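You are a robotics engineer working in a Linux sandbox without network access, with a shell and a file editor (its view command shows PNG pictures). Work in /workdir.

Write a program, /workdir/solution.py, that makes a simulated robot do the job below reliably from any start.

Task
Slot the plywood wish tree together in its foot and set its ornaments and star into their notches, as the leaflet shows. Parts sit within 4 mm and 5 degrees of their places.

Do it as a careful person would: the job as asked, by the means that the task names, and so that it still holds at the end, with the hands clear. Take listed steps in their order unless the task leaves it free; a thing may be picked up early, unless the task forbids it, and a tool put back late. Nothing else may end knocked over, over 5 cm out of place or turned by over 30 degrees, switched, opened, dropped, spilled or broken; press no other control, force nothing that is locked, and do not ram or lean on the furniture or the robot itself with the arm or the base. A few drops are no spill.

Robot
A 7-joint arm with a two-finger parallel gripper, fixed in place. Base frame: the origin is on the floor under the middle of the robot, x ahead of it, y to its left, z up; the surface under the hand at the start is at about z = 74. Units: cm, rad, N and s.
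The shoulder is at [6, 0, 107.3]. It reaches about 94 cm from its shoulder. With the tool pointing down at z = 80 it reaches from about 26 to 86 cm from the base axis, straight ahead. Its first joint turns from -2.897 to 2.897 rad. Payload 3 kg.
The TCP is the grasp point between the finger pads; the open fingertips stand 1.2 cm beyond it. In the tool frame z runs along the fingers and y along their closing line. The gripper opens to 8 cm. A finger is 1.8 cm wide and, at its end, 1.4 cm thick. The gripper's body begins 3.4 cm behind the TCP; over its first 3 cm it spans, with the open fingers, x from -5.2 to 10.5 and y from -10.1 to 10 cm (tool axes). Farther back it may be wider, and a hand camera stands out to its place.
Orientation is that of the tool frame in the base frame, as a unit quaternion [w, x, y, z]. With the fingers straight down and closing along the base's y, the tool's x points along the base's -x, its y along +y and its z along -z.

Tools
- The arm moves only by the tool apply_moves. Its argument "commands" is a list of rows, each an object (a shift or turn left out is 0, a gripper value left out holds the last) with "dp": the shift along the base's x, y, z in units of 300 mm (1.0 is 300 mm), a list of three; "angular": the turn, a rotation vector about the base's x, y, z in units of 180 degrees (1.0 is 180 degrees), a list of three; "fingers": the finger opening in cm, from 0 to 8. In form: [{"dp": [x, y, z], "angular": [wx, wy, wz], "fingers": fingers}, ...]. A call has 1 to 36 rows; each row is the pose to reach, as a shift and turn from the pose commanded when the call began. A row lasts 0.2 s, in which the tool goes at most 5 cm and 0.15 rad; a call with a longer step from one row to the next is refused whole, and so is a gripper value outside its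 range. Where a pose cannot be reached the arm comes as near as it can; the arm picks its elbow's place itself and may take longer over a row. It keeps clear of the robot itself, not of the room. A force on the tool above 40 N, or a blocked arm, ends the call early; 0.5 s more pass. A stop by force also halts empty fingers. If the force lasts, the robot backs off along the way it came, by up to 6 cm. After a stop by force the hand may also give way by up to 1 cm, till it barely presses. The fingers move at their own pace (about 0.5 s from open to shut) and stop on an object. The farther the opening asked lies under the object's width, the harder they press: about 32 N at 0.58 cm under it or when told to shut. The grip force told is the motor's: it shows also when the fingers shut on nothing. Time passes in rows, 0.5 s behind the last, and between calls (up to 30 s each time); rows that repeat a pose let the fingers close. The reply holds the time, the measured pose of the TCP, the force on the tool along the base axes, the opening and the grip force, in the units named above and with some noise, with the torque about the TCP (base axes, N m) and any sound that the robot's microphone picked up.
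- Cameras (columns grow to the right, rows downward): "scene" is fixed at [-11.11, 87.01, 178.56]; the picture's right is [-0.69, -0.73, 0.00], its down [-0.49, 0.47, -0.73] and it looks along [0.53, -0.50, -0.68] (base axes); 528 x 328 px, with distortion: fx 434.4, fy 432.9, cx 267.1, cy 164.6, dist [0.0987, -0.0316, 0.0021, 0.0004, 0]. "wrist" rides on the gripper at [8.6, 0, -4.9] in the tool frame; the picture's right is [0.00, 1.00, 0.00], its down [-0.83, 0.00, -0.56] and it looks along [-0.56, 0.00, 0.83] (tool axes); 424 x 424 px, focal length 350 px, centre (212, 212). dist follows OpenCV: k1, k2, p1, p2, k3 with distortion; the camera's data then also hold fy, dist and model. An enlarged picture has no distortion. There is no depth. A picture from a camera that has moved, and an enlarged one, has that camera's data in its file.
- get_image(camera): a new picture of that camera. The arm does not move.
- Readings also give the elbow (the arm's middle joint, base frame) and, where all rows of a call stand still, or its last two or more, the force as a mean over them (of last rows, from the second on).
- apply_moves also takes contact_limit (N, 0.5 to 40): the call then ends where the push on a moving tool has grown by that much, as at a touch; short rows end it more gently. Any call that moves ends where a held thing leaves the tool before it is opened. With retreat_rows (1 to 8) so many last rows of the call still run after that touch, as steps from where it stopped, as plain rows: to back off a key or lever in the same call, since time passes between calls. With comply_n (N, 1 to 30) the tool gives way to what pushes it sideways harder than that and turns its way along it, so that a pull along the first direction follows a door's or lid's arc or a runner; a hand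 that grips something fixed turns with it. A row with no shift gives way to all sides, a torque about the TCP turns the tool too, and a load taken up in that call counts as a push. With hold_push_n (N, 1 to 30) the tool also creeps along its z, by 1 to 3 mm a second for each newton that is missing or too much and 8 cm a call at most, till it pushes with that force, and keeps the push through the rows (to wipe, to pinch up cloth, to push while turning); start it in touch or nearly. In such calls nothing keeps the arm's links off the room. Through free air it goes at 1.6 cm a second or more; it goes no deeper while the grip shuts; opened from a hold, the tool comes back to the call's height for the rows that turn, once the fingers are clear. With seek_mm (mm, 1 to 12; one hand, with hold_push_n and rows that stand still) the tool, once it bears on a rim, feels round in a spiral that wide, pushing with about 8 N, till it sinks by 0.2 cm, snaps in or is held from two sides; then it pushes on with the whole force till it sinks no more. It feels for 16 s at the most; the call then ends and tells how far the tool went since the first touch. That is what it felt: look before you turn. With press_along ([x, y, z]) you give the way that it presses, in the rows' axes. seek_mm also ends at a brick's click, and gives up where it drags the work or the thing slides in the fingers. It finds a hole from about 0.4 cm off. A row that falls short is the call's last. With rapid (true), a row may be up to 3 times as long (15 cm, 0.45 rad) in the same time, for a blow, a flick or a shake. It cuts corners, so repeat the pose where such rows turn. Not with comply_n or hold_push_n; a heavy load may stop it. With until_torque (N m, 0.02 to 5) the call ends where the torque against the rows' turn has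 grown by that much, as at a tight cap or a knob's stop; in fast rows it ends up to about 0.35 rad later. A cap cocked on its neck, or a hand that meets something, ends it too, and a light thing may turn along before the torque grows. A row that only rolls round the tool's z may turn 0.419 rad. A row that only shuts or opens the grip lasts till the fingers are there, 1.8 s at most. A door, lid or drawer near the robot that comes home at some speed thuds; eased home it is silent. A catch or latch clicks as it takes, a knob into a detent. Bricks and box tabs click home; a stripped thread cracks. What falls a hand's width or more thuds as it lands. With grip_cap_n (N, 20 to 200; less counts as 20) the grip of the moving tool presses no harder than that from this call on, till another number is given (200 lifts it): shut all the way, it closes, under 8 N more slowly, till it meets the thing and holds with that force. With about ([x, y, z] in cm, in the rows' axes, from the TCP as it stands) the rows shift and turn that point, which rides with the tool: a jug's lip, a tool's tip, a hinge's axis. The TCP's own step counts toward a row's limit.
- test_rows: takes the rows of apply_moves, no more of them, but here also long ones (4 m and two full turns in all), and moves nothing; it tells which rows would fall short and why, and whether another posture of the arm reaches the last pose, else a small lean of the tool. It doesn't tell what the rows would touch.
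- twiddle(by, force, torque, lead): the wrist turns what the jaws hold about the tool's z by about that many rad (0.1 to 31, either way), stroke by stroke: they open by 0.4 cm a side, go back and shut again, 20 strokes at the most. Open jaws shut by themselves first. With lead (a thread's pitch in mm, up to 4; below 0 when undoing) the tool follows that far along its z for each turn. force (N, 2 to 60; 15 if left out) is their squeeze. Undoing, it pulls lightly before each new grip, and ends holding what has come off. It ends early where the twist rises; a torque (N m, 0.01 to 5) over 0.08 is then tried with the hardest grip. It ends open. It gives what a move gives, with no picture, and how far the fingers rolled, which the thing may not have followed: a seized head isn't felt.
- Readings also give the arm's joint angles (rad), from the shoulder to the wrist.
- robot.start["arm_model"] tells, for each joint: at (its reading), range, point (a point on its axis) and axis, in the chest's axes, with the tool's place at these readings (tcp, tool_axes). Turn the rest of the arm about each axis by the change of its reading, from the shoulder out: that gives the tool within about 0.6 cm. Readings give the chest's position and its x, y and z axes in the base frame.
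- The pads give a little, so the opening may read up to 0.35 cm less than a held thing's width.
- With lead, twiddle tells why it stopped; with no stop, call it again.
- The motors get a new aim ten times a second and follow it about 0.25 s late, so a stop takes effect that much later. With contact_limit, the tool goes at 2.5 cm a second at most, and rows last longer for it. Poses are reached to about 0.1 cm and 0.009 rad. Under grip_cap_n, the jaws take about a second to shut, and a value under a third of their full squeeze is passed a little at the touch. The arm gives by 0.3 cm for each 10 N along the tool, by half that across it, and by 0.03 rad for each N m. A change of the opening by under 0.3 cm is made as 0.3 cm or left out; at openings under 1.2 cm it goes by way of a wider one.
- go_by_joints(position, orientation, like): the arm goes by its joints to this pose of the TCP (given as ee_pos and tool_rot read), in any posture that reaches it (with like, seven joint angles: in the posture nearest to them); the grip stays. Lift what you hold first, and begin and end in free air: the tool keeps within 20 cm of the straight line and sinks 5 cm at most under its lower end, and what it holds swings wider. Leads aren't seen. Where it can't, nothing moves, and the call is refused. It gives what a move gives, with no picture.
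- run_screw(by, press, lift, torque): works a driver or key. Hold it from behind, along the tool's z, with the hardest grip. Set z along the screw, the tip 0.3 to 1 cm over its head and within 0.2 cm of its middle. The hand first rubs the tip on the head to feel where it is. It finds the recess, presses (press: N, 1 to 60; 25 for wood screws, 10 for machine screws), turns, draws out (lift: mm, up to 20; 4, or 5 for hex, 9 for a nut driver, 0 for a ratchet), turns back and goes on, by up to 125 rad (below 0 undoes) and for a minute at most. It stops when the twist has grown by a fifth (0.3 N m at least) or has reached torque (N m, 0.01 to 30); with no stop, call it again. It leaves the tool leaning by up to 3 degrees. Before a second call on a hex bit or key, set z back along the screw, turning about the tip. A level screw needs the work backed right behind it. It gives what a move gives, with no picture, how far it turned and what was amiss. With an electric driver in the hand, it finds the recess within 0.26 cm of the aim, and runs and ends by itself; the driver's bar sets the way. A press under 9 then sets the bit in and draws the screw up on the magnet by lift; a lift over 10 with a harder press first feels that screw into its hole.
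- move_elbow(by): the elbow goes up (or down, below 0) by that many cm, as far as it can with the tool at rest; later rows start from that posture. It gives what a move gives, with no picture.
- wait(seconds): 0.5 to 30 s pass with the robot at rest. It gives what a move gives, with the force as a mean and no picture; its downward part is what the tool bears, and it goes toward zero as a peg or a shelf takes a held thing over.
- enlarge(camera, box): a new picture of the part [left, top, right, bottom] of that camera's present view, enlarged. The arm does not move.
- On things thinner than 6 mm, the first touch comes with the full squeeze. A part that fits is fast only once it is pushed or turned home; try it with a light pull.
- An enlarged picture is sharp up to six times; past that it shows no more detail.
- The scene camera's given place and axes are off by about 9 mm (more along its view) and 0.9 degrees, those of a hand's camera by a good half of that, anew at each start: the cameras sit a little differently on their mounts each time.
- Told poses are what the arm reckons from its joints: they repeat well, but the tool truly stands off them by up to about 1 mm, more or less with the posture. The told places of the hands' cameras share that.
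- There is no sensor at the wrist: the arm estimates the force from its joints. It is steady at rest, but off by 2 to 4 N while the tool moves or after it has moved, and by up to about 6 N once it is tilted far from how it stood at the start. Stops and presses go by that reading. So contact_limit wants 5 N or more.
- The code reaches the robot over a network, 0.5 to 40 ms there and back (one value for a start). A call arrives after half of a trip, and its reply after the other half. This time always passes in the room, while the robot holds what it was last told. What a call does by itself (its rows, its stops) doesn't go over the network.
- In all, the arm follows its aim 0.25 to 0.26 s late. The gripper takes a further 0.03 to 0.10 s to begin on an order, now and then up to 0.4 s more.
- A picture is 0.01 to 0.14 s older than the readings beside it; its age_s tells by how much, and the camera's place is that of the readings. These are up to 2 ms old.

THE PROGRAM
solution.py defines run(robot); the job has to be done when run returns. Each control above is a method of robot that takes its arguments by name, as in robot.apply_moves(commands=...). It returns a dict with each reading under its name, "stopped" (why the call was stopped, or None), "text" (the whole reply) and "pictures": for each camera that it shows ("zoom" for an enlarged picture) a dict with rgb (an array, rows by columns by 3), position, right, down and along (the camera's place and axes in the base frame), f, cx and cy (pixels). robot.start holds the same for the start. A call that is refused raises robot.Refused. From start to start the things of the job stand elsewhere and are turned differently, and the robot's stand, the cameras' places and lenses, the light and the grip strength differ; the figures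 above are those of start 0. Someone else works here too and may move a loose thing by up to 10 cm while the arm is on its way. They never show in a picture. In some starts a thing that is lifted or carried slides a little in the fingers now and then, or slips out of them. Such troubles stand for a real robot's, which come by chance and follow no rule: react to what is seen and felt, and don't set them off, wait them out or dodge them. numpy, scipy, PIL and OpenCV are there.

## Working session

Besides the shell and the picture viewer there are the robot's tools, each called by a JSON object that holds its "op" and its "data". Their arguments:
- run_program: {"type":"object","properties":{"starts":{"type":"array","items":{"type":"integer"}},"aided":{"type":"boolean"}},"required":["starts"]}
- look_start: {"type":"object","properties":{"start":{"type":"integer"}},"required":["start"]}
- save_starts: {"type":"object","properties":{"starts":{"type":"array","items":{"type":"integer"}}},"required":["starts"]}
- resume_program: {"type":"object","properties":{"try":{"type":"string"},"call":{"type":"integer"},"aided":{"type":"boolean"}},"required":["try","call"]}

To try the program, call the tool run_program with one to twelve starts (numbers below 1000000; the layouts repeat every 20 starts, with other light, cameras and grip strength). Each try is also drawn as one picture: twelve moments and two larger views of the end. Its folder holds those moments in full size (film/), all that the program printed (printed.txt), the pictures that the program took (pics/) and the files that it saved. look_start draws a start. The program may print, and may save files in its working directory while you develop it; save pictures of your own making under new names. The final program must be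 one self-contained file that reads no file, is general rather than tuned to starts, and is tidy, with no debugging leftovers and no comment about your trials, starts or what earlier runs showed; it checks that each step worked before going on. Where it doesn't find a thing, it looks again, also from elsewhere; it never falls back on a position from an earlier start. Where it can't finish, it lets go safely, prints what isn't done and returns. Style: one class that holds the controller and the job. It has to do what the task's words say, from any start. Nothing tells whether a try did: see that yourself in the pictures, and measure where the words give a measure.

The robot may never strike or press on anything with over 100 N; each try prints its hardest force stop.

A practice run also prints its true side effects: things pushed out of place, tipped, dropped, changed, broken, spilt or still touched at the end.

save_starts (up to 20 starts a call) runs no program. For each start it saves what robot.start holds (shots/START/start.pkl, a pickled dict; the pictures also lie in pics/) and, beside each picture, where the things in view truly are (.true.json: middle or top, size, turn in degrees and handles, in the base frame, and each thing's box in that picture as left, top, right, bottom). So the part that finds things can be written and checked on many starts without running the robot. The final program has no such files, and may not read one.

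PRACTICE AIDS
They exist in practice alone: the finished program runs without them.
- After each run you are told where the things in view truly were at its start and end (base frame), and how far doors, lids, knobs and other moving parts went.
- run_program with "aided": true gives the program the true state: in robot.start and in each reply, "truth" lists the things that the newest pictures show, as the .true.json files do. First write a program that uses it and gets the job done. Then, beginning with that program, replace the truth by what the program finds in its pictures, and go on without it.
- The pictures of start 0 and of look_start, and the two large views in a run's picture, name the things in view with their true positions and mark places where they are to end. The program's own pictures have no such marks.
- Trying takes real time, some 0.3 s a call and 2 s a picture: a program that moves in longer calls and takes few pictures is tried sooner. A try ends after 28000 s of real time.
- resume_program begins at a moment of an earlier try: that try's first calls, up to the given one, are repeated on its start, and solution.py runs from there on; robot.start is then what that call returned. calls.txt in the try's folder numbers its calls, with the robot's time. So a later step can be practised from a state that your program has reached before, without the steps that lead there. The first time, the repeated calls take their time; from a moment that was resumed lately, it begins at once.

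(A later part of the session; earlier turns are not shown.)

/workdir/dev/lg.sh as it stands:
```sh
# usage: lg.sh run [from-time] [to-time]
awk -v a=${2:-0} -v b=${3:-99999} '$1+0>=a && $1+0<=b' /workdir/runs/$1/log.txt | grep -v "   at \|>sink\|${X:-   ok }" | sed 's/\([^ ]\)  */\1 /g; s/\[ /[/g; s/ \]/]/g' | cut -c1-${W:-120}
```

```bash
cd /workdir; sed -n 1,330p dev/p3_job.py
```

```text
    # ------------------------------------------------------------------ looking about

    def snap(self, *things, margin=1.5):
        """A wrist picture, enlarged to show the things."""
        box = 0, 0, 424, 424
        if things:
            start = self.robot.start['pictures']['wrist']
            lens = SimpleNamespace(camera=self.tool() @ self.camera_in_tool, f=start['f'],
                                   centre=np.array([start['cx'], start['cy']]))
            points = np.vstack([apply(thing.pose, thing.shape.cloud[::7]) for thing in things])
            pixels = np.clip(self.project(lens, points), 0, 424)
            distance = np.linalg.norm(points - lens.camera[:3, 3], axis=1).mean()
            side = int(np.clip(np.ptp(pixels, axis=0).max() + 2 * margin * lens.f / distance, 85, 424))
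            left, top = np.clip((pixels.min(0) + pixels.max(0) - side) / 2, 0, 424 - side).astype(int).tolist()
            box = left, top, left + side, top + side
        if box[2] - box[0] > 400:
            return self.make_view(self.robot.get_image(camera='wrist')['pictures']['wrist'])
        return self.make_view(self.robot.enlarge(camera='wrist', box=list(box))['pictures']['zoom'])

    def look_at(self, point, heading, pitch, distance):
        """Brings the camera to look at the point, from as near the wanted side as is free."""
        load = None if self.held is None else apply(self.in_hand, self.held.shape.cloud)
        toward_front = np.sign(wrap(self.azimuth(point) - heading))
        for swing, steeper, farther in sorted(product((0, 0.25, 0.5, 0.9), (0, 0.2, -0.2), (0, 6, 14)),
                                              key=lambda change: np.abs(change) @ (4, 3, 0.1)):
            axes = turn('z', heading + toward_front * swing) @ turn('y', CAMERA_PITCH + steeper - pitch) @ DOWNWARD
            camera = axes @ self.camera_in_tool
            tool = shifted(axes, point - (distance + farther) * camera[:3, 2] - camera[:3, 3])
            if self.clearance(tool, 8, self.held, load) > 2.5 and self.posture(tool) is not None:
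                if self.held is None and self.opening < 8:
                    self.set_fingers(8)
                return self.travel(tool)
        raise RuntimeError('found no place to look from')

    def facing(self, direction, point):
        """The heading along or against the direction that looks away from the robot at the point."""
        ahead = self.azimuth(point) + 0.15
        return ahead + wrap(2 * (bearing(direction) - ahead)) / 2

    def lookouts(self, middle):
        """Pictures of the table from high up, ever farther to both sides of an azimuth."""
        for azimuth in middle + 0.5 * np.array([0, 1, -1, 2, -2, 3, -3, 4, -4]):
            if abs(azimuth) < 2.1:
                place = pose(self.shoulder * (1, 1, 0)) @ turn('z', azimuth) @ pose((38, 0, self.table + 44))
                if self.aim[2, 3] < place[2, 3] - 1 and not self.things:
                    self.move(shifted(self.aim, UP * (place - self.aim)[2, 3]), pace=4)
                self.travel(place @ turn('y', -0.1) @ DOWNWARD)
                view = self.snap()
                if self.table_tint is None:
                    codes = colour_code(view.rgb).reshape(-1, 3)
                    self.table_tint = np.median(codes[(codes > (0.06, 0.06, 4.2)).all(1), :2], axis=0)
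                yield view

    def looks_round(self, spot):
        """Pictures of a spot from above, taken from three sides."""
        for swing in (0, 0.9, -0.9):
            self.look_at(np.append(spot[:2], self.table), self.azimuth(spot) + swing, 0.45, 42)
            yield self.snap()

    def of_kind(self, *kinds):
        return [thing for thing in self.things if thing.kind in kinds]

    def forget(self, *things):
        self.things = [thing for thing in self.things if not among(thing, things)]

    def wanted(self, kind):
        """How many parts of the kind are not accounted for."""
        return sum(seat.kind == kind for seat in self.seats) - len(self.of_kind(kind))

    def best_match(self, kind, views, resting, near=None, least=0.65):
        matches = [self.detect(kind, view, resting, near or (self.shoulder, 100)) for view in views]
        return max((m for m in matches if m and m.quality > least), key=lambda m: m.quality, default=None)

    def measure_foot(self, foot, view):
        """Fits the foot, taking care that its long slot is not mistaken for the short one."""
        trials = [new_thing('foot', foot.pose @ turn('z', angle)) for angle in (0, np.pi / 2)]
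        self.forget(foot)
        for trial in trials:
            self.fit([trial], [view], FREE, reach=1.5)
            trial.quality = self.fit([trial], [view], FREE, reach=0.3)
        self.things.append(foot)
        return max(trials, key=lambda trial: trial.quality)

    def calibrate(self, foot):
        """Looks at the foot from several sides to place both it and the camera exactly."""
        sightings = []
        for swing, pitch, distance in ((0, 0.6, 28), (0.8, 0.8, 28), (0, 0.1, 28), (-0.7, 0.8, 28), (0, 1.1, 26)):
            self.look_at(foot.pose[:3, 3] + UP, self.azimuth(foot.pose[:3, 3]) + swing, pitch, distance)
            view = self.snap(foot, margin=2.5)
            seen = self.measure_foot(foot, view)
            if seen.quality < 0.7:
                return False
            if sightings and seen.pose[:3, 0] @ foot.pose[:3, 0] < 0:
                seen.pose = seen.pose @ turn('z', np.pi)
            foot.pose = seen.pose
            sightings.append((view.camera, inverse(self.eye(view)) @ seen.pose))
        return self.solve_camera(foot, sightings) < 2

    def add_part(self, part):
        """Notes a part, and the holder under it if it is a panel that stands upright."""
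        self.things.append(part)
        if part.kind in PANELS and part.pose[2, 1] > 0.98:
            place = pose((*part.pose[:2, 3], self.table + 1.2)) @ turn('z', bearing(part.pose[:3, 0]))
            self.forget(*(holder for holder in self.of_kind('holder')
                          if np.linalg.norm((holder.pose - place)[:3, 3]) < 7))
            part.stand = new_thing('holder', place)
            self.things.append(part.stand)

    def examine(self, hint):
        """Looks closely at what may be a part, from two sides, and notes the part if it is one."""
        middle, normal, radius = middle_of(hint), hint.pose[:3, 2], hint.shape.radius
        heading, pitch = (self.facing(normal, middle), 0.8) if abs(normal[2]) < 0.5 else (self.azimuth(middle), 0.4)
        views = []
        self.things.append(hint)
        try:
            for swing in (0.45, -0.45):
                self.look_at(middle, heading + swing, pitch, 17 + 1.7 * radius)
                views.append(self.snap(hint, margin=3))
        finally:
            self.forget(hint)
        trials = [hint, *filter(None, (self.detect(hint.kind, view, FALLEN, (middle, radius + 3)) for view in views))]
        for trial in trials:
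            trial.quality = self.fit([trial], views, FREE, reach=0.1 * radius + 0.3)
        part = max(trials, key=lambda trial: trial.quality)
        if part.quality > 0.6:
            heights = apply(part.pose, np.c_[part.shape.outline, np.zeros(len(part.shape.outline))])[:, 2]
            if np.abs(heights - self.table - PLY / 2).max() < 0.35:
                face = FACES[int(part.pose[2, 2] < 0)]
                part.pose = pose((*part.pose[:2, 3], self.table + PLY / 2)) @ turn('z', bearing((part.pose @ face)[:3, 0]))
            self.add_part(part)

    def read_rack(self, hint):
        """Looks at a rack from its front and notes it and the ornaments that stand in it."""
        middle = hint.pose[:3, 3]
        self.look_at(middle + UP, self.facing(hint.pose[:3, 1], middle), 0.85, 33)
        view = self.snap()
        racks = [self.best_match(kind, [view], FLAT, (middle, 8), least=0.55)
                 for kind in RACK_SLOTS if not self.of_kind(kind)]
        rack = max(filter(None, racks), key=lambda match: match.quality ** 2 * match.shape.radius, default=None)
        if rack:
            self.things.append(rack)
            view = self.snap(rack)
            for x in RACK_SLOTS[rack.kind]:
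                trials = [new_thing(kind, rack.pose @ pose((x, 0, -0.1)) @ SIDE_ON)
                          for kind in ORNAMENTS if self.wanted(kind)]
                for trial in trials:
                    trial.quality, trial.stand = self.fit([trial], [view], IN_SLOT, reach=0.4), rack
                self.things += sorted((t for t in trials if t.quality > 0.65), key=lambda t: t.quality)[-1:]

    def find_racks(self, view):
        for kind in RACK_SLOTS:
            hint = not self.of_kind(kind) and self.best_match(kind, [view], FLAT, least=0.65)
            if hint:
                self.read_rack(hint)

    def survey(self):
        """Finds the foot, the leaflet and the parts in their holders and racks."""
        self.things = []
        matches = (self.best_match('foot', [view], FLAT, least=0.7)
                   for view in self.lookouts(self.azimuth(self.aim[:3, 3])))
        foot = next(filter(None, matches), None)
        if foot is None:
            raise RuntimeError('the foot is not to be seen')
        self.things.append(foot)
        views = self.overview = list(islice(self.lookouts(self.azimuth(foot.pose[:3, 3])), 3))
        self.things += filter(None, [self.best_match('leaflet', views, LEANING, (foot.pose[:3, 3], 45))])
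        self.things += filter(None, [self.best_match(kind, views, STANDING, least=0.4) for kind in PANELS])
        if not self.calibrate(foot):
            raise RuntimeError('the foot did not stay where it was seen')
        self.foot = foot
        for thing in self.of_kind('leaflet'):
            self.fit([thing], views, ON_TABLE, reach=1.5)
        for hint in self.of_kind(*PANELS):
            self.forget(hint)
            if self.fit([hint], views, UPRIGHT, reach=1.0) > 0.7:
                self.add_part(hint)
            else:
                self.examine(hint)
        for view in views:
            self.find_racks(view)

    def search(self, kind):
        """Looks for a missing part, first where the last trouble was and then all over the table."""
        spot = self.foot.pose[:3, 3] if self.trouble_spot is None else self.trouble_spot
        for view in chain(self.looks_round(spot), self.lookouts(self.azimuth(spot))):
            self.find_racks(view)
            hint = self.wanted(kind) and self.best_match(kind, [view], FALLEN, least=0.35)
            if hint:
                self.examine(hint)
            if not self.wanted(kind):
                return
        raise RuntimeError(f'a {kind} is not to be found')

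    # ------------------------------------------------------------------ the tree

    def tree(self):
        return [self.foot] + [seat.part for seat in self.seats if seat.part]

    def seat_pose(self, seat):
        return self.foot.pose @ seat.offset if seat.on_tree else seat.offset

    def set_tree(self, place):
        self.foot.pose = place
        for seat in self.seats:
            if seat.part:
                seat.part.pose = self.seat_pose(seat)

    def fit_tree(self, views, freedom, reach):
        """Measures where the tree stands; leaves it where it was and gives False if it does not match."""
        before = self.foot.pose
        self.set_tree(pose((*before[:2, 3], self.table + 1.3)) @ turn('z', bearing(before[:3, 0])))
        matched = self.fit(self.tree(), views, freedom, reach=reach) > 0.55
        self.set_tree(self.foot.pose if matched else before)
        return matched

    def inspect(self, toward=None, side=1):
        """Looks at the tree between two branches, next to a heading if one is given, and measures it."""
        middle = self.foot.pose[:3, 3]
        ahead = self.azimuth(middle) + 0.1
        wanted = ahead if toward is None else toward + 0.3 * side * np.sign(wrap(ahead - toward))
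        heading = wanted + wrap(4 * (bearing(self.foot.pose[:3, 0]) + np.pi / 4 - wanted)) / 4
        self.look_at(middle + 7 * UP, heading, 0.9, 31)
        view = self.snap(*self.tree())
        self.tree_in_doubt = not (self.fit_tree([view], (2, 2, 0.15, 0.003, 0.003, 0.3), 1.5)
                                  and self.fit_tree([view], NUDGED, 0.5))
        if self.tree_in_doubt:
            raise RuntimeError('the tree is not where it was')

    def find_tree(self):
        """Finds the tree again after it may have been moved."""
        spot = self.foot.pose[:3, 3]
        for view in self.looks_round(spot):
            tree = self.tree()
            self.forget(*tree)
            hint = self.best_match('foot', [view], FLAT, (spot, 16), least=0.3)
            self.things += tree
            places = [self.foot.pose] + [hint.pose @ turn('z', k * np.pi / 2) for k in range(4) if hint]
            ranked = []
            for place in places:
                self.set_tree(place)
                quality = self.fit(tree, [view], ON_TABLE, reach=1.5)
                twist = np.linalg.norm(rotation_vector(inverse(places[0]) @ self.foot.pose))
                ranked.append((quality - 0.01 * twist, self.foot.pose))
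            quality, place = max(ranked, key=lambda entry: entry[0])
            self.set_tree(place if quality > 0.6 else places[0])
            if quality > 0.6:
                return self.inspect()
        raise RuntimeError('the tree is not to be found')

    def check_seat(self, seat, heading):
        """Makes sure that a part sits in its seat, looking from a second side if need be."""
        part = seat.part
        for side in (1, -1):
            self.inspect(heading, side)
            quality = self.fit([part], [self.snap(part)], (0.5, 0.5, 0.5, 0.1, 0.1, 0.1), reach=0.6)
            off = inverse(self.seat_pose(seat)) @ part.pose
            distance = np.linalg.norm(apply(off, part.shape.centre) - part.shape.centre)
            if quality > 0.6 and distance < 0.4 and np.linalg.norm(rotation_vector(off)) < 0.085:
                return self.set_tree(self.foot.pose)
        seat.part = None
        if quality < 0.6:
            self.mislay(part)
        raise RuntimeError(f'the {part.kind} does not sit in its place')

    def turn_path(self, angle, shift):
        """Motions of the tree that turn it about its middle; it slides easily only while it turns."""
        middle = self.foot.pose[:3, 3]
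        count = int(abs(angle) / 0.06) + 4
        angles = angle * (1 - np.cos(np.arange(1, count + 1) * np.pi / count)) / 2
        return [pose(middle + shift * min(1, 3.5 * abs(a) / (np.linalg.norm(shift) + 1e-9))) @ turn('z', a)
                @ pose(-middle) for a in angles]

    def plan_turn(self, angle):
        """The hold and the shift with which the tree turns with the most room, or None."""
        tree = self.tree()
        handle = tree[:3][-1]
        others = [thing for thing in self.things if not among(thing, tree)]
        cloud = np.vstack([apply(thing.pose, thing.shape.cloud[::3]) for thing in tree])
        cloud = cloud[np.linalg.norm(cloud[:, :2] - self.foot.pose[:2, 3], axis=1) > 6.5]
        shifts = [np.zeros(3)] + [length * turn('z', a)[:3, 0] for length in (1.5, 3, 4.5)
                                  for a in np.arange(8) * np.pi / 4]

        def room(shift):
            least = min(self.gap(apply(motion, cloud), np.zeros(len(cloud)), others)
                        for motion in self.turn_path(angle, shift)[1::3])
            return min(least, 0.8) - 0.05 * np.linalg.norm(shift)

        for shift in sorted(shifts, key=room, reverse=True)[:4]:
            path = self.turn_path(angle, shift)
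            for tilt, face in product((0, 10, -10), FACES):
                grip = turning_grip(handle.shape.outline[:, 1].max(), tilt)
                tools = [motion @ handle.pose @ face @ grip.tool for motion in [np.eye(4)] + path]
                headings = [self.stance(tool)[6] for tool in tools]
                if np.abs(np.diff(headings)).max() < 1 and self.feasible(
                        [tools[0] @ pose((0, 0, -4)), tools[-1] @ pose((0, 0, -4))] + tools[::5], grip.opening, handle):
                    return handle, grip, face, shift
        return None

    def turn_tree(self, angle):
        plan = self.plan_turn(angle)
        if plan is None:
            return False
        handle, grip, face, shift = plan
        self.tree_in_doubt = True
        self.approach(handle, grip, face)
        self.close_on(handle, grip)
        start, before = self.aim, self.foot.pose
        try:
            self.follow([motion @ start for motion in self.turn_path(angle, shift)])
        finally:
            self.set_tree(self.aim @ inverse(start) @ before)
            self.let_go(grip)
        self.inspect()
        return True

    # ------------------------------------------------------------------ choosing

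    def feasible(self, tools, opening, part, least=0.2):
        return (all(self.clearance(tool, opening, part) > least for tool in tools)
                and all(self.posture(tool) is not None for tool in tools))

    def holds(self, parts):
        """The ways to take one of the parts, the best first: the part, the grip and the side it comes from."""
        found = []
        for part in parts:
            for (rank, grip), face in product(enumerate(GRIPS[part.kind]), FACES):
                tool = part.pose @ face @ grip.rock @ grip.tool
                poses = tool, tool @ pose((0, 0, -2)), tool @ pose((0, 0, -4)), shifted(tool, 2.5 * UP)
                if (grip.shallow == (part.pose[2, 1] < 0.94) or 0.5 < part.pose[2, 1] < 0.94) and tool[2, 2] < -0.45:
```

```bash
cd /workdir; sed -n 331,610p dev/p3_job.py; cat dev/tail.py
```

```text
                    if self.feasible(poses, grip.opening, part, -0.1 if grip.shallow else 0.08):
                        found.append((rank + self.awkwardness(tool), part, grip, face @ grip.rock))
        return [hold[1:] for hold in sorted(found, key=lambda hold: hold[0])]

    def way_in(self, seat, part, tool_on_part, opening):
        """The seat's pose, turned to the side from which a part so held can be set in, or None."""
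        ways = []
        for face in FACES:
            place = self.seat_pose(seat) @ face
            tool = place @ tool_on_part
            poses = tool, shifted(tool, seat.gates[0] * UP), tool @ pose((0, 0, -4))
            if self.feasible(poses, opening, part, 0.3 if seat.on_tree and not self.held else 0.0):
                ways.append((self.awkwardness(tool), place))
        return min(ways, key=lambda way: way[0])[1] if ways else None

    def choices(self, seats, holds):
        """For each seat that can be filled as the tree stands: the seat, the part and its hold."""
        for seat in seats:
            for part, grip, face in holds:
                if part.kind == seat.kind and grip.sets and self.way_in(seat, part, grip.tool, grip.opening) is not None:
                    yield seat, part, grip, face
                    break

    def turns(self, seats, holds):
        """Angles to turn the tree by that bring some of the seats within reach, the best first."""
        before, angles, counts = self.foot.pose, np.arange(-12, 13) * np.pi / 12, []
        for angle in angles:
            self.set_tree(before @ turn('z', angle))
            counts.append(len(list(self.choices(seats, holds))))
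        self.set_tree(before)
        steady = np.min([counts, counts[-2:-1] + counts[:-1], counts[1:] + counts[1:2]], axis=0)
        return [angles[k] for k in np.argsort(0.3 * np.abs(angles) - counts - steady) if counts[k]]

    def is_bare_table(self, points):
        """Whether a picture of the survey showed plain table under all the points."""
        bare = np.zeros(len(points), bool)
        for view in self.overview:
            table = (np.abs(self.codes(view)[..., :2]).max(-1) < 0.09).astype(np.float32)
            bare |= sample(table, self.project(view, points)[None])[0] > 0.5
        return bare.mean() > 0.9

    def lying_places(self):
        """Free places to lay the held part down flat, from which it can be taken with a slanted hand."""
        part = self.held
        others = [thing for thing in self.things if thing is not part]
        slanted = next(grip for grip in GRIPS[part.kind] if grip.shallow)
        face = FACES[int(self.in_hand[2, 2] > 0)]
        spots = [self.shoulder * (1, 1, 0) + radius * turn('z', self.azimuth(self.foot.pose[:3, 3]) + swing)[:3, 0]
                 for radius, swing in product(range(32, 68, 5), np.arange(-10, 11) / 10)]
        for spot in sorted(spots, key=lambda spot: np.linalg.norm(spot - middle_of(part))):
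            for swing in (0, 0.7, -0.7, 1.4, -1.4):
                place = (pose(spot + (self.table + PLY / 2) * UP) @ turn('z', self.azimuth(spot) + np.pi / 2 + swing)
                         @ pose(-part.shape.centre))
                cloud, tool = apply(place, part.shape.cloud[::5]), place @ face @ inverse(self.in_hand)
                if (self.gap(cloud, np.zeros(len(cloud)), others) > 1.5
                        and self.feasible([place @ slanted.tool, place @ slanted.tool @ pose((0, 0, -4)), tool,
                                           tool @ pose((0, 0, -4))], slanted.opening, part, -0.25)
                        and self.is_bare_table(cloud)):
                    yield place @ face

    # ------------------------------------------------------------------ handling

    def mislay(self, part):
        """Gives up what is known of a part's place, so that it is searched for."""
        self.forget(part)
        self.trouble_spot = middle_of(part)

    def lose(self, part):
        self.held = None
        self.mislay(part)
        raise RuntimeError(f'the {part.kind} slipped out of the fingers')

    def approach(self, part, grip, face):
        """Stops short of the part, measures it from there and puts the open fingers round it."""
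        for _ in range(3):
            tool = part.pose @ face @ grip.tool
            self.opening = float(grip.opening)
            self.travel(tool @ pose((0, 0, -4)), then=[tool, shifted(tool, 2.5 * UP)])
            if among(part, self.tree()):
                if not self.fit_tree([self.snap()], NUDGED, 0.6):
                    raise RuntimeError('the tree is not where it was')
            elif self.fit([part], [self.snap(part)], LYING if grip.shallow else UPRIGHT, reach=1.0) < 0.55:
                self.mislay(part)
                self.forget(*(thing for thing in self.things
                              if part.stand and among(part.stand, (thing, thing.stand))))
                raise RuntimeError(f'the {part.kind} is not where it was')
            off = inverse(tool) @ part.pose @ face @ grip.tool
            if np.linalg.norm(off[:3, 3]) < 0.6 and np.linalg.norm(rotation_vector(off)) < 0.08:
                break
        tool = tool @ off
        self.move(tool @ pose((0, 0, -3)))
        self.move(tool @ pose((0, 0, -1.2)), rest=2)
        tool = shifted(tool, (self.aim - self.tool())[:3, 3] * (1, 1, 0))
        if grip.shallow:
            self.move(shifted(tool, -0.3 * UP), pace=0.5, rest=2)
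            tool = shifted(self.aim, UP * ((self.tool() - self.aim)[2, 3] + 0.06))
        self.move(tool, pace=0.5)

    def close_on(self, part, grip):
        self.set_fingers(0)
        if abs(self.reading['width'] - grip.width) > 0.45:
            self.let_go(grip)
            if not among(part, self.tree()):
                self.mislay(part)
            raise RuntimeError(f'the fingers did not close on the {part.kind} as they should')

    def let_go(self, grip):
        self.held = None
        self.set_fingers(min(8, max(grip.opening, self.reading['width'] + 0.8)))
        self.move(self.aim @ pose((0, 0, -4)))

    def pick(self, part, grip, face):
        self.approach(part, grip, face)
        if part.stand:
            self.homes[part.kind] = part.pose
        self.close_on(part, grip)
        part.pose, part.stand = part.pose @ face, None
        self.held, self.grip, self.in_hand = part, grip, inverse(self.tool()) @ part.pose
        self.move(shifted(self.aim, 2.5 * UP), pace=0.6, rest=2)
        self.measure_held()

    def measure_held(self):
        """Measures how the part sits in the fingers; it may have slid down or swung in them."""
        part = self.held
        for attempt in range(3):
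            view = self.snap(part, margin=0.8)
            part.pose = view.tool @ self.in_hand
            if self.fit([part], [view], IN_HAND, view.tool[:3, :3], 0.5) > 0.75 - 0.1 * attempt:
                self.in_hand = inverse(view.tool) @ part.pose
                return view
            view = self.snap()
            trials = [new_thing(part.kind, shifted(view.tool @ turn('y', swing) @ turn('x', roll), -drop * UP)
                                @ self.in_hand)
                      for drop, swing, roll in product((0, 1, 2), (0, 0.3, -0.3, 0.6), (0, 0.25, -0.25))]
            self.forget(part)
            for trial in trials:
                trial.quality = self.fit([trial], [view], SLID, view.tool[:3, :3], 0.8)
            self.things.append(part)
            best = max(trials, key=lambda trial: trial.quality)
            if best.quality > 0.5:
                self.in_hand = inverse(view.tool) @ best.pose
            part.pose = view.tool @ self.in_hand
        raise RuntimeError(f'the {part.kind} is not seen in the fingers')

    def line_up(self, seat):
        """Measures the held part and the tree below it; gives the seat's pose, facing as the part does."""
        views = [self.measure_held()]
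        if seat.on_tree:
            views.append(self.snap(self.foot))
            if not self.fit_tree(views, NUDGED, 0.5) and self.in_sight(self.foot, views[1]):
                raise RuntimeError('the tree is not where it was')
        place = self.seat_pose(seat)
        return place @ FACES[int(place[:3, 0] @ self.held.pose[:3, 0] < 0)]

    def sink(self, place, top, bottom):
        """Lowers the held part over the place in short steps till it meets something.

        Gives its pose over the place where it was last free, and whether it met anything.
        """
        tool, lags = place @ inverse(self.in_hand), []
        for height in [top, top - 0.5, *np.arange(top - 0.95, bottom - 0.1, -0.25)]:
            self.move(shifted(tool, height * UP), pace=0.5, rest=2)
            lags.append(self.held.pose[2, 3] - height)
            if lags[-1] - np.median(lags[:-1] or lags) > 0.17:
                return free, True
            free = inverse(place) @ self.held.pose
            if len(lags) == 2:
                off = (self.held.pose - place)[:3, 3] * (1, 1, 0)
                twist = rotation_vector(self.held.pose @ inverse(place))[2]
                tool = pose(place[:3, 3] - off) @ turn('z', -0.7 * twist) @ pose(-place[:3, 3]) @ tool
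        return free, False

    def enter(self, seat, top, bottom):
        """Takes the held part through one gate, trying next to where it was blocked before."""
        narrow = bottom < 0 and (seat.kind in PANELS or not seat.on_tree)
        play = np.array([0.2, 0.035 if narrow else 0.16])
        offsets = np.array(list(product(np.arange(-4, 5) * 0.1, np.arange(-20, 21) * 0.02)))
        chances = 1 / (1 + ((offsets / 0.1) ** 2).sum(1)) ** 2
        for _ in range(16 if narrow else 6):
            place, width = self.line_up(seat), self.reading['width']
            x, z = offsets[chances.argmax()]
            free, met = self.sink(place @ pose((x, 0, z)), top, bottom)
            if abs(self.reading['width'] - width) > 0.08:
                self.measure_held()
            height = (self.held.pose - place)[2, 3]
            if (met and height < 0.4) if bottom < 0 else not met:
                return height
            chances *= 1 - 0.8 * np.exp(-(((offsets - free[[0, 2], 3] - (x, z)) / play) ** 4).sum(1))
            self.move(shifted(self.aim, (top + 0.2 - height) * UP), pace=0.5, rest=2)
            if not met:
                break
        raise RuntimeError(f'the {self.held.kind} does not go in')

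    def insert(self, seat):
        """Carries the held part to a seat, sets it in and lets go; on failure it is drawn out again."""
        part = self.held
        for _ in range(3):
            place = self.way_in(seat, part, inverse(self.in_hand), self.grip.opening)
            if place is None:
                raise RuntimeError(f'the {part.kind} cannot be set in as it is held')
            tool = place @ inverse(self.in_hand)
            self.travel(shifted(tool, (seat.gates[0] + 0.3) * UP), then=[tool])
            if np.abs(self.line_up(seat) @ inverse(self.in_hand) - tool)[:3, 3].max() < 0.4:
                break
        try:
            for top, below in zip(seat.gates, seat.gates[1:]):
                height = self.enter(seat, top, top - 2.0)
                self.move(shifted(self.aim, (below + 0.2 - height) * UP), pace=0.6, rest=2)
            self.enter(seat, seat.gates[-1], -0.75)
        except RuntimeError:
            if self.held:
                self.move(shifted(self.aim, (seat.gates[0] + 0.3 - (part.pose - place)[2, 3]) * UP), pace=0.6)
            raise
        self.move(shifted(self.aim, (self.tool() - self.aim)[2, 3] * UP))
        self.let_go(self.grip)
        part.pose = self.seat_pose(seat)

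    def put_down(self):
        """Puts the held part back in its slot or, if it cannot stand as it is held, lays it on the table."""
        part = self.held
        if part.kind in self.homes and self.grip.sets:
            home = SimpleNamespace(kind=part.kind, offset=self.homes[part.kind], gates=(2.9,), on_tree=False)
            if self.way_in(home, part, inverse(self.in_hand), self.grip.opening) is not None:
                return self.insert(home)
        place = next(self.lying_places(), None)
        if place is None:
            raise RuntimeError(f'there is no place to put the {part.kind} down')
        tool = place @ inverse(self.in_hand)
        self.travel(shifted(tool, 2.5 * UP), then=[tool])
        self.sink(place, 2.0, -0.5)
        self.let_go(self.grip)
        part.pose = place

    # ------------------------------------------------------------------ the job

    def fill(self, seat):
        """Sets the held part into its seat on the tree and checks it."""
        part, self.tree_in_doubt = self.held, True
        self.insert(seat)
        seat.part = part
        self.check_seat(seat, self.stance(self.aim)[6])

    def advance(self, seats):
        """Does the next thing toward filling one of the seats."""
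        if self.foot is None:
            return self.survey()
        if self.held:
            return self.put_down()
        if self.tree_in_doubt:
            return self.find_tree()
        for seat in seats:
            if self.wanted(seat.kind):
                return self.search(seat.kind)
        holds = self.holds([part for part in self.of_kind(*(seat.kind for seat in seats))
                            if not among(part, self.tree())])
        for seat, *hold in self.choices(seats, holds):
            self.pick(*hold)
            return self.fill(seat)
        if len(self.tree()) > 1 and any(self.turn_tree(angle) for angle in self.turns(seats, holds)):
            return None
        for hold in holds:
            if hold[1].shallow:
                return self.pick(*hold)
        raise RuntimeError('no part of this step can be taken to its place')

    def run(self):
        setbacks = 0
        for _ in range(80):
            seats = next(filter(None, ([seat for seat in step if not seat.part] for step in self.steps)), None)
            if not seats or setbacks >= 6:
                break
            try:
                self.advance(seats)
            except (RuntimeError, self.robot.Refused) as trouble:
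                print(trouble)
                setbacks += 1


def run(robot):
    WishTree(robot).run()


# ---- development logging
import pickle as _pk, time as _tm, traceback as _tb
np.set_printoptions(precision=2, suppress=True, linewidth=200)
class Dev(WishTree):
    def __init__(s, robot):
        s.f = open('log.txt', 'w'); s.n = 0; s.depth = 0; s.quiet = 0; s.views = []; s.lined = np.eye(4)
        super().__init__(robot)
    def log(s, *a):
        print('%4.0f' % s.reading['time'], ' ' * s.depth, *a, file=s.f, flush=True)
    def make_view(s, pic):
        v = super().make_view(pic); v.n = s.n; s.n += 1
        s.views.append(dict(pic=pic, width=s.reading['width'], things=[(t.kind, t.pose) for t in s.things], err=s.camera_error, tint=s.table_tint, table=s.table, fits=[]))
        return v
    def detect(s, kind, view, *a, **k):
        s.quiet += 1; r = super().detect(kind, view, *a, **k); s.quiet -= 1
        if r is not None and r.quality > 0.45: s.log('detect', kind, 'v%d' % view.n, '%.2f' % r.quality, r.pose[:3, 3])
        return r
    def fit(s, group, views, *a, **k):
        b = group[0].pose; q = super().fit(group, views, *a, **k)
        if not s.quiet and a[0] is not SLID and (q > 0.55 or a[0] is not IN_SLOT):
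            g = group[0]; c = g.shape.centre
            d = np.linalg.norm(apply(g.pose, c) - apply(b, c)); r = np.degrees(np.linalg.norm(rotation_vector(g.pose @ inverse(b))))
            s.log('fit' if d > 0.25 or r > 2 or q < 0.72 else '  ok', g.kind + '+' * (len(group) > 1), 'v%d' % views[0].n, '%.2f' % q, g.pose[:3, 3], 'd%.2f r%.1f' % (d, r))
            s.views[views[0].n]['fits'].append([(t.kind, t.pose) for t in group])
        return q
    def follow(s, poses, rest=1):
        try: super().follow(poses, rest)
        finally:
            r = s.reading
            s.log('  at', np.array(r['ee_pos']), 'e', (s.tool() - poses[-1])[:3, 3], (1000 * rotation_vector(s.tool() @ inverse(poses[-1]))).astype(int), 'F', r['ft_force'], 'w', r['width'], *(['q', np.array(r['joint angles'])] if len(poses) > 6 else []), r['stopped'] or '')
    def line_up(s, seat):
        s.lined = super().line_up(seat); return s.lined
    def in_reach(s, poses):
        reply = s.robot.test_rows(commands=s.rows([poses[k] for k in thin_out(len(poses), 30)]))
        if 'fall short' in reply['text']: s.log('TEST', reply['text'])
        return 'fall short' not in reply['text']
def _wrap(name):
    def f(s, *a, **k):
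        s.log('>' + name, *[getattr(x, 'kind', None) or ('w%.1f/%.0f' % (x.width, np.degrees(np.arctan2(-x.tool[2, 2], -x.tool[1, 2]))) if hasattr(x, 'opening') else '%.2f' % x if isinstance(x, float) else '') for x in a]); s.depth += 1
        try:
            r = getattr(WishTree, name)(s, *a, **k)
            if name == 'sink': s.log('<sink', 'x %.2f z %.2f yaw %.3f h %.2f' % (r[0][0, 3], r[0][2, 3], rotation_vector(r[0])[1], (s.held.pose - a[0])[2, 3]), 'aim', (inverse(s.lined) @ a[0])[[0, 2], 3])
            if isinstance(r, (float, bool, np.bool_)): s.log('<' + name, round(float(r), 2))
            return r
        except RuntimeError as e:
            if not hasattr(e, 'told'): s.log('!!', name, e); e.told = 1
            raise
        finally: s.depth -= 1
    setattr(Dev, name, f)
for _n in 'survey calibrate solve_camera read_rack examine turn_tree pick insert enter check_seat put_down sink unwind search recover verify lay_down find_tree put_back'.split():
    if hasattr(WishTree, _n): _wrap(_n)
def run(robot):
    d = Dev(robot)
    try: d.run()
    except Exception:
        print(_tb.format_exc().splitlines()[-1]); open('trace.txt', 'w').write(_tb.format_exc())
    print('filled', ''.join(x.kind[:2] + ' ' if x.part else '-- ' for x in d.seats))
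    _pk.dump(dict(views=d.views, start=robot.start, things=[(t.kind, t.pose) for t in d.things]), open('views.pkl', 'wb'))
```

```bash
cd /workdir; ls runs | tail -20; W=160 sh dev/lg.sh 018_start3 0 | tail -90
```

```text
012_start0
012_start1
012_start11
012_start15
012_start4
012_start6
012_start7
012_start9
013_start5
014_start16
014_start3
014_start5
015_start5
016_start5
017_start16
017_start3
017_start5
018_start16
018_start3
018_start5
  14 detect leaflet v1 0.93 [89.59 21.89 87.88]
  14 detect light v1 0.72 [65.91 38.05 75.1]
  14 detect light v2 0.79 [65.67 38.16 74.91]
  14 detect dark v1 0.80 [67.11 -11.09 74.52]
  14 detect dark v3 0.79 [67.46 -11.2 74.51]
  14 >calibrate foot
  20 fit foot v4 1.00 [70.53 12.04 75.32] d0.63 r0.0
  20 fit foot v4 0.91 [70.53 12.04 75.32] d0.63 r0.0
  24 fit foot v5 1.00 [70.12 12.05 75.43] d0.43 r0.3
  24 fit foot v5 0.91 [70.12 12.05 75.43] d0.43 r0.3
  28 fit foot v6 0.99 [70.49 12.03 75.12] d0.48 r0.4
  28 fit foot v6 0.90 [70.49 12.03 75.12] d0.48 r0.4
  33 fit foot v7 1.00 [70.67 11.75 75.4] d0.43 r0.3
  33 fit foot v7 0.91 [70.67 11.75 75.4] d0.43 r0.3
  37 fit foot v8 1.00 [70.45 12. 75.52] d0.35 r0.3
  37 fit foot v8 0.91 [70.45 12. 75.52] d0.35 r0.3
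  37 >solve_camera foot 
  37 <solve_camera 0.7
  37 <calibrate 1.0
  37 fit leaflet v1 0.95 [89.93 21.46 87.21] d0.87 r2.1
  37 fit light v1 0.76 [65.6 37.6 74.81] d0.56 r0.2
  37 fit dark v1 0.79 [66.76 -11.51 74.56] d0.54 r0.2
  37 detect long_rack v1 0.99 [50.95 8.92 75.01]
  37 >read_rack long_rack
  41 detect long_rack v9 0.73 [51.09 8.91 74.77]
  41 detect short_rack v9 0.64 [50.33 5.78 74.93]
  41 fit bell v10 0.82 [48.97 -0.58 74.77] d0.23 r2.3
  41 detect short_rack v2 0.97 [52.06 41.67 75.31]
  41 >read_rack short_rack
  48 detect short_rack v11 0.76 [52.38 42.12 74.75]
  48 >pick light w7.5/10 
  60 >insert light
  67 >enter light 2.90 -0.75
  81 <sink x -0.01 z -0.05 yaw -0.000 h 0.03 aim [0. 0.]
  81 <enter 0.03
  86 >check_seat light 1.59
  89 >pick dark w2.2/-0 
 102 >insert dark
 107 >enter dark 17.90 15.90
 116 <sink x -0.01 z 0.02 yaw 0.005 h 16.00 aim [0. 0.]
 116 <enter 16.0
 121 >enter dark 8.70 6.70
 129 <sink x 0.01 z -0.03 yaw -0.004 h 6.74 aim [0. 0.]
 129 <enter 6.74
 132 >enter dark 2.90 -0.75
 138 <sink x 0.03 z 0.02 yaw 0.004 h 1.59 aim [0. 0.]
 148 <sink x -0.02 z 0.03 yaw -0.005 h 1.58 aim [-0. -0.02]
 163 <sink x -0.01 z 0.03 yaw 0.004 h -0.01 aim [0. -0.04]
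 163 <enter -0.01
 168 >check_seat dark 0.03
 173 >pick bell w3.1/30 
 190 >insert bell
 203 >enter bell 3.50 -0.75
 223 <sink x -0.02 z 0.17 yaw -0.000 h -0.45 aim [0. 0.]
 223 <enter -0.45
 227 >check_seat bell 1.59
 232 >pick ball w1.0/18 
 246 >insert ball
 249 >enter ball 3.50 -0.75
 267 <sink x 0.04 z 0.08 yaw -0.001 h -0.17 aim [0. 0.]
 267 <enter -0.17
 271 >check_seat ball 0.03
 277 fit ball v52 0.98 [61.11 11.3 78.41] d0.41 r0.4
 284 >turn_tree 2.09
 330 fit foot+ v56 0.80 [69.06 12.92 75.3] d0.26 r2.0
 330 <turn_tree 1.0
 330 >pick bell w0.8/18 
 334 fit bell v57 0.99 [49.18 -0.83 74.69] d0.30 r1.3
 342 >insert bell
 346 >enter bell 3.50 -0.75
 365 <sink x 0.05 z 0.16 yaw -0.003 h -0.40 aim [0. 0.]
 365 <enter -0.4
 370 >check_seat bell 0.52
 375 fit bell v64 0.94 [61.28 8.45 78.33] d0.05 r2.8
 375 >pick ball w1.0/18 
 395 >insert ball
 408 >enter ball 3.50 -0.75
 426 <sink x -0.09 z 0.13 yaw -0.004 h -0.17 aim [0. 0.]
 426 <enter -0.17
 431 >check_seat ball -1.05
 437 fit ball v72 0.98 [64.58 20.84 78.38] d0.20 r4.4
 437 >pick parcel w3.4/25 
 449 fit parcel v74 0.72 [49.08 36.29 77.22] d0.05 r1.4
 449 fit parcel v76 0.68 [49.08 36.3 77.22] d0.01 r0.1
 449 >insert parcel
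 456 fit parcel v77 0.87 [66.39 17.75 87.76] d0.07 r2.3
 456 >enter parcel 3.50 -0.75
 474 <sink x -0.05 z 0.02 yaw 0.000 h -0.00 aim [0. 0.]
 474 <enter -0.0
 478 >check_seat parcel -1.06
```

```bash
cd /workdir; W=160 sh dev/lg.sh 018_start5 0 | tail -120; cat dev/vw.py
```

```text
  38 >solve_camera foot 
  38 <solve_camera 0.45
  38 <calibrate 1.0
  38 fit leaflet v2 0.99 [91.4 18.06 87.17] d0.51 r1.2
  38 fit light v2 0.81 [71.88 40.8 74.79] d0.57 r0.1
  38 fit dark v2 0.80 [69.78 -17.43 74.6] d0.64 r0.2
  38 detect long_rack v2 0.98 [50.44 33.22 74.88]
  38 >read_rack long_rack
  43 detect long_rack v10 0.55 [49.62 26.66 74.7]
  43 detect short_rack v10 0.75 [50.09 29.94 74.67]
  43 fit bell v11 0.91 [49.89 30.01 74.75] d0.27 r0.6
  43 detect long_rack v3 0.52 [51.25 11.91 74.8]
  43 detect long_rack v4 0.97 [51.6 2. 74.77]
  43 >read_rack long_rack
  49 detect long_rack v12 0.73 [51.67 1.98 74.69]
  49 fit bell v13 0.86 [51.76 -7.81 74.71] d0.20 r2.5
  49 >pick light w7.5/10 
  65 >insert light
  71 >enter light 2.90 -0.75
  78 <sink x 0.05 z 0.00 yaw 0.003 h 1.56 aim [0. 0.]
  88 <sink x 0.08 z -0.07 yaw 0.003 h 1.56 aim [0. -0.04]
  97 <sink x 0.05 z -0.06 yaw 0.004 h 1.58 aim [0. -0.04]
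 106 <sink x 0.00 z -0.03 yaw -0.005 h 1.61 aim [0. -0.04]
 116 <sink x -0.00 z -0.05 yaw 0.005 h 1.61 aim [-0. 0.04]
 125 <sink x 0.01 z -0.04 yaw -0.006 h 1.59 aim [0. 0.04]
 141 <sink x 0.00 z -0.02 yaw 0.003 h -0.01 aim [0. 0.06]
 141 <enter -0.01
 145 >check_seat light 1.04
 149 >pick dark w2.2/-0 
 162 >insert dark
 168 >enter dark 17.90 15.90
 176 <sink x 0.05 z -0.03 yaw -0.001 h 15.96 aim [0. 0.]
 176 <enter 15.96
 182 >enter dark 8.70 6.70
 190 <sink x -0.04 z 0.01 yaw -0.002 h 6.74 aim [0. 0.]
 190 <enter 6.74
 193 >enter dark 2.90 -0.75
 200 <sink x -0.00 z 0.01 yaw 0.001 h 1.64 aim [0. 0.]
 216 <sink x 0.05 z 0.01 yaw -0.001 h -0.00 aim [-0. -0.04]
 216 <enter -0.0
 220 >check_seat dark -0.53
 225 >pick bell w3.1/30 
 230 fit bell v48 1.00 [50.14 29.94 74.64] d0.29 r0.6
 238 >insert bell
 247 >enter bell 3.50 -0.75
 266 <sink x -0.02 z 0.14 yaw 0.003 h -0.49 aim [0. 0.]
 266 <enter -0.49
 271 >check_seat bell 1.05
 276 >pick ball w1.0/18 
 288 >insert ball
 292 >enter ball 3.50 -0.75
 310 <sink x -0.06 z 0.08 yaw -0.004 h -0.24 aim [0. 0.]
 310 <enter -0.24
 315 >check_seat ball -0.53
 320 >turn_tree -2.09
 353 fit foot+ v65 0.87 [71.47 12.25 75.23] d0.18 r2.5
 353 <turn_tree 1.0
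 353 >pick bell w0.8/18 
 358 fit bell v66 1.00 [51.99 -7.98 74.67] d0.22 r2.0
 366 >insert bell
 375 >enter bell 3.50 -0.75
 393 <sink x 0.09 z 0.17 yaw 0.002 h -0.28 aim [0. 0.]
 393 <enter -0.28
 398 >check_seat bell 2.14
 403 >pick ball w4.2/36 
 420 >insert ball
 426 >enter ball 3.50 -0.75
 446 <sink x 0.03 z 0.12 yaw -0.003 h -0.44 aim [0. 0.]
 446 <enter -0.44
 451 >check_seat ball 0.55
 456 >pick parcel w3.4/18 
 468 >insert parcel
 485 >enter parcel 3.50 -0.75
 503 <sink x -0.01 z 0.12 yaw 0.003 h -0.06 aim [0. 0.]
 503 <enter -0.06
 508 >check_seat parcel 3.70
 527 fit parcel v89 0.00 [76.37 15.32 83.87] d0.00 r0.0
 541 fit parcel v91 0.00 [76.35 15.33 83.94] d0.00 r0.0
 541 !! check_seat the parcel does not sit in its place
 541 >search 
 598 detect parcel v100 0.54 [29.89 75.94 75.41]
 598 >examine parcel
 607 fit parcel v101 0.15 [29.85 75.69 76.24] d0.75 r5.3
 607 fit parcel v101 0.14 [32.89 70.99 78.07] d0.26 r18.8
 607 fit parcel v101 0.32 [29.22 74.32 73.64] d1.57 r18.2
 624 !! search a parcel is not to be found
 624 >search 
 679 >examine parcel
 689 fit parcel v114 0.00 [27.79 71.73 83.96] d4.28 r49.3
 689 fit parcel v114 0.00 [35.53 71.84 77.73] d1.42 r46.7
 689 fit parcel v114 0.17 [25.72 74.74 77.29] d2.17 r77.5
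 709 !! search a parcel is not to be found
 709 >search 
 765 >examine parcel
 775 fit parcel v127 0.21 [32.89 73.54 78.05] d0.83 r16.0
 775 fit parcel v127 0.21 [33.81 70.29 79.19] d0.00 r0.1
 775 fit parcel v127 0.25 [25.29 73.11 75.62] d3.93 r29.9
 791 !! search a parcel is not to be found
 791 >search 
 817 detect parcel v134 0.54 [85.22 35.25 77.38]
 817 >examine parcel
 827 fit parcel v135 0.22 [84.58 35.26 78.06] d0.94 r10.2
 827 fit parcel v135 0.00 [82.98 28.52 79.59] d0.00 r0.0
 827 fit parcel v135 0.25 [82.87 32.01 76.84] d0.45 r14.0
 862 detect parcel v141 0.47 [27.24 74.24 77.74]
 862 >examine parcel
 872 fit parcel v142 0.24 [26.96 74.47 77.53] d0.87 r21.0
 872 fit parcel v142 0.00 [29.73 76.37 76.81] d0.00 r0.0
 872 fit parcel v142 0.00 [26.23 80.4 72.99] d3.43 r16.5
 872 TEST would fall short: row 17, 18, 19, 20, 21, 22, 23, 24, 25, 26, 27, 28, 29, 30 (row 17: the arm would meet the robot's body; short by 5.6 cm and 0.105 r
 872 TEST would fall short: row 17, 18, 19, 20, 21, 22, 23, 24, 25, 26, 27, 28, 29, 30 (row 17: the arm would meet the robot's body; short by 5.6 cm and 0.105 r
 872 TEST would fall short: row 17, 18, 19, 20, 21, 22, 23, 24, 25, 26, 27, 28, 29, 30 (row 17: the arm would meet the robot's body; short by 5.6 cm and 0.105 r
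 890 !! search a parcel is not to be found
 890 >search 
 945 detect parcel v154 0.45 [32.21 72.6 78.8]
 945 >examine parcel
 955 fit parcel v155 0.00 [30.78 73.62 79.06] d1.44 r51.4
 955 fit parcel v155 0.00 [35.36 75.53 73.79] d0.94 r28.8
 955 fit parcel v155 0.00 [25.33 73.3 79.14] d1.42 r20.4
 970 !! search a parcel is not to be found
import sys,pickle; sys.path.insert(0,'/workdir/dev')
from core import *
np.set_printoptions(precision=2,suppress=True,linewidth=200)
def load(run):
    D=pickle.load(open(f'/workdir/runs/{run}/views.pkl','rb')); return D,WishTree(SimpleNamespace(start=D['start']))
th=new_thing
def setup(D,w,n):
    e=D['views'][n]; w.reading=dict(w.reading,width=e['width']); w.camera_error=e['err']; w.table=e['table']; w.table_tint=e['tint'] if e['tint'] is not None else D['views'][-1]['tint']
    w.things=[th(*t) for t in e['things']]; v=w.make_view(e['pic']); fitted=[]
    for g in e['fits']:
        for k,p in g:
            c=[t for t in w.things if t.kind==k]; t=min(c,key=lambda t:np.linalg.norm((t.pose-p)[:3,3])) if c else th(k,p)
            t.pose=p
            if not any(t is x for x in fitted): fitted.append(t)
    return v,fitted
def draw(w,v,things,sc=1.4):
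    im=cv2.resize(v.rgb.astype('u1'),None,fx=sc,fy=sc,interpolation=cv2.INTER_CUBIC)
    for t in things:
        e=w.find_edges(t,v,0.08) if t.kind in COLOURS else None
        if e is None: continue
        for a,m in zip(w.project(v,e[0]),e[2]): cv2.circle(im,tuple(np.round((a+.5)*sc-.5).astype(int)),1,(0,255,255) if abs(m)<max(1.2,.036*e[3]) else (255,0,255),-1)
    return np.ascontiguousarray(im[...,::-1])
if __name__=='__main__':
    ims=[]
    for a in sys.argv[2:]:
        run,n=a.split(':') if ':' in a else (sys.argv[1],a); D,w=load(run); v,f=setup(D,w,int(n)); im=draw(w,v,f or w.things,1.2 if len(sys.argv)<6 else 0.95); cv2.putText(im,a,(3,14),0,.5,(0,255,255),1); ims.append(im)
    H=max(i.shape[0] for i in ims); W=max(i.shape[1] for i in ims); ims=[cv2.copyMakeBorder(i,0,H-i.shape[0],0,W-i.shape[1],0) for i in ims]
    n=min(4,len(ims))
    while len(ims)%n: ims.append(ims[0]*0)
    cv2.imwrite('/workdir/dev/m.png',np.vstack([np.hstack(ims[k:k+n]) for k in range(0,len(ims),n)]))
```

```bash
cd /workdir; python3 dev/vw.py 018_start5 88 89 90 91 018_start3:74 018_start3:76 018_start3:72 018_start3:64
```

```text
(no output)
```

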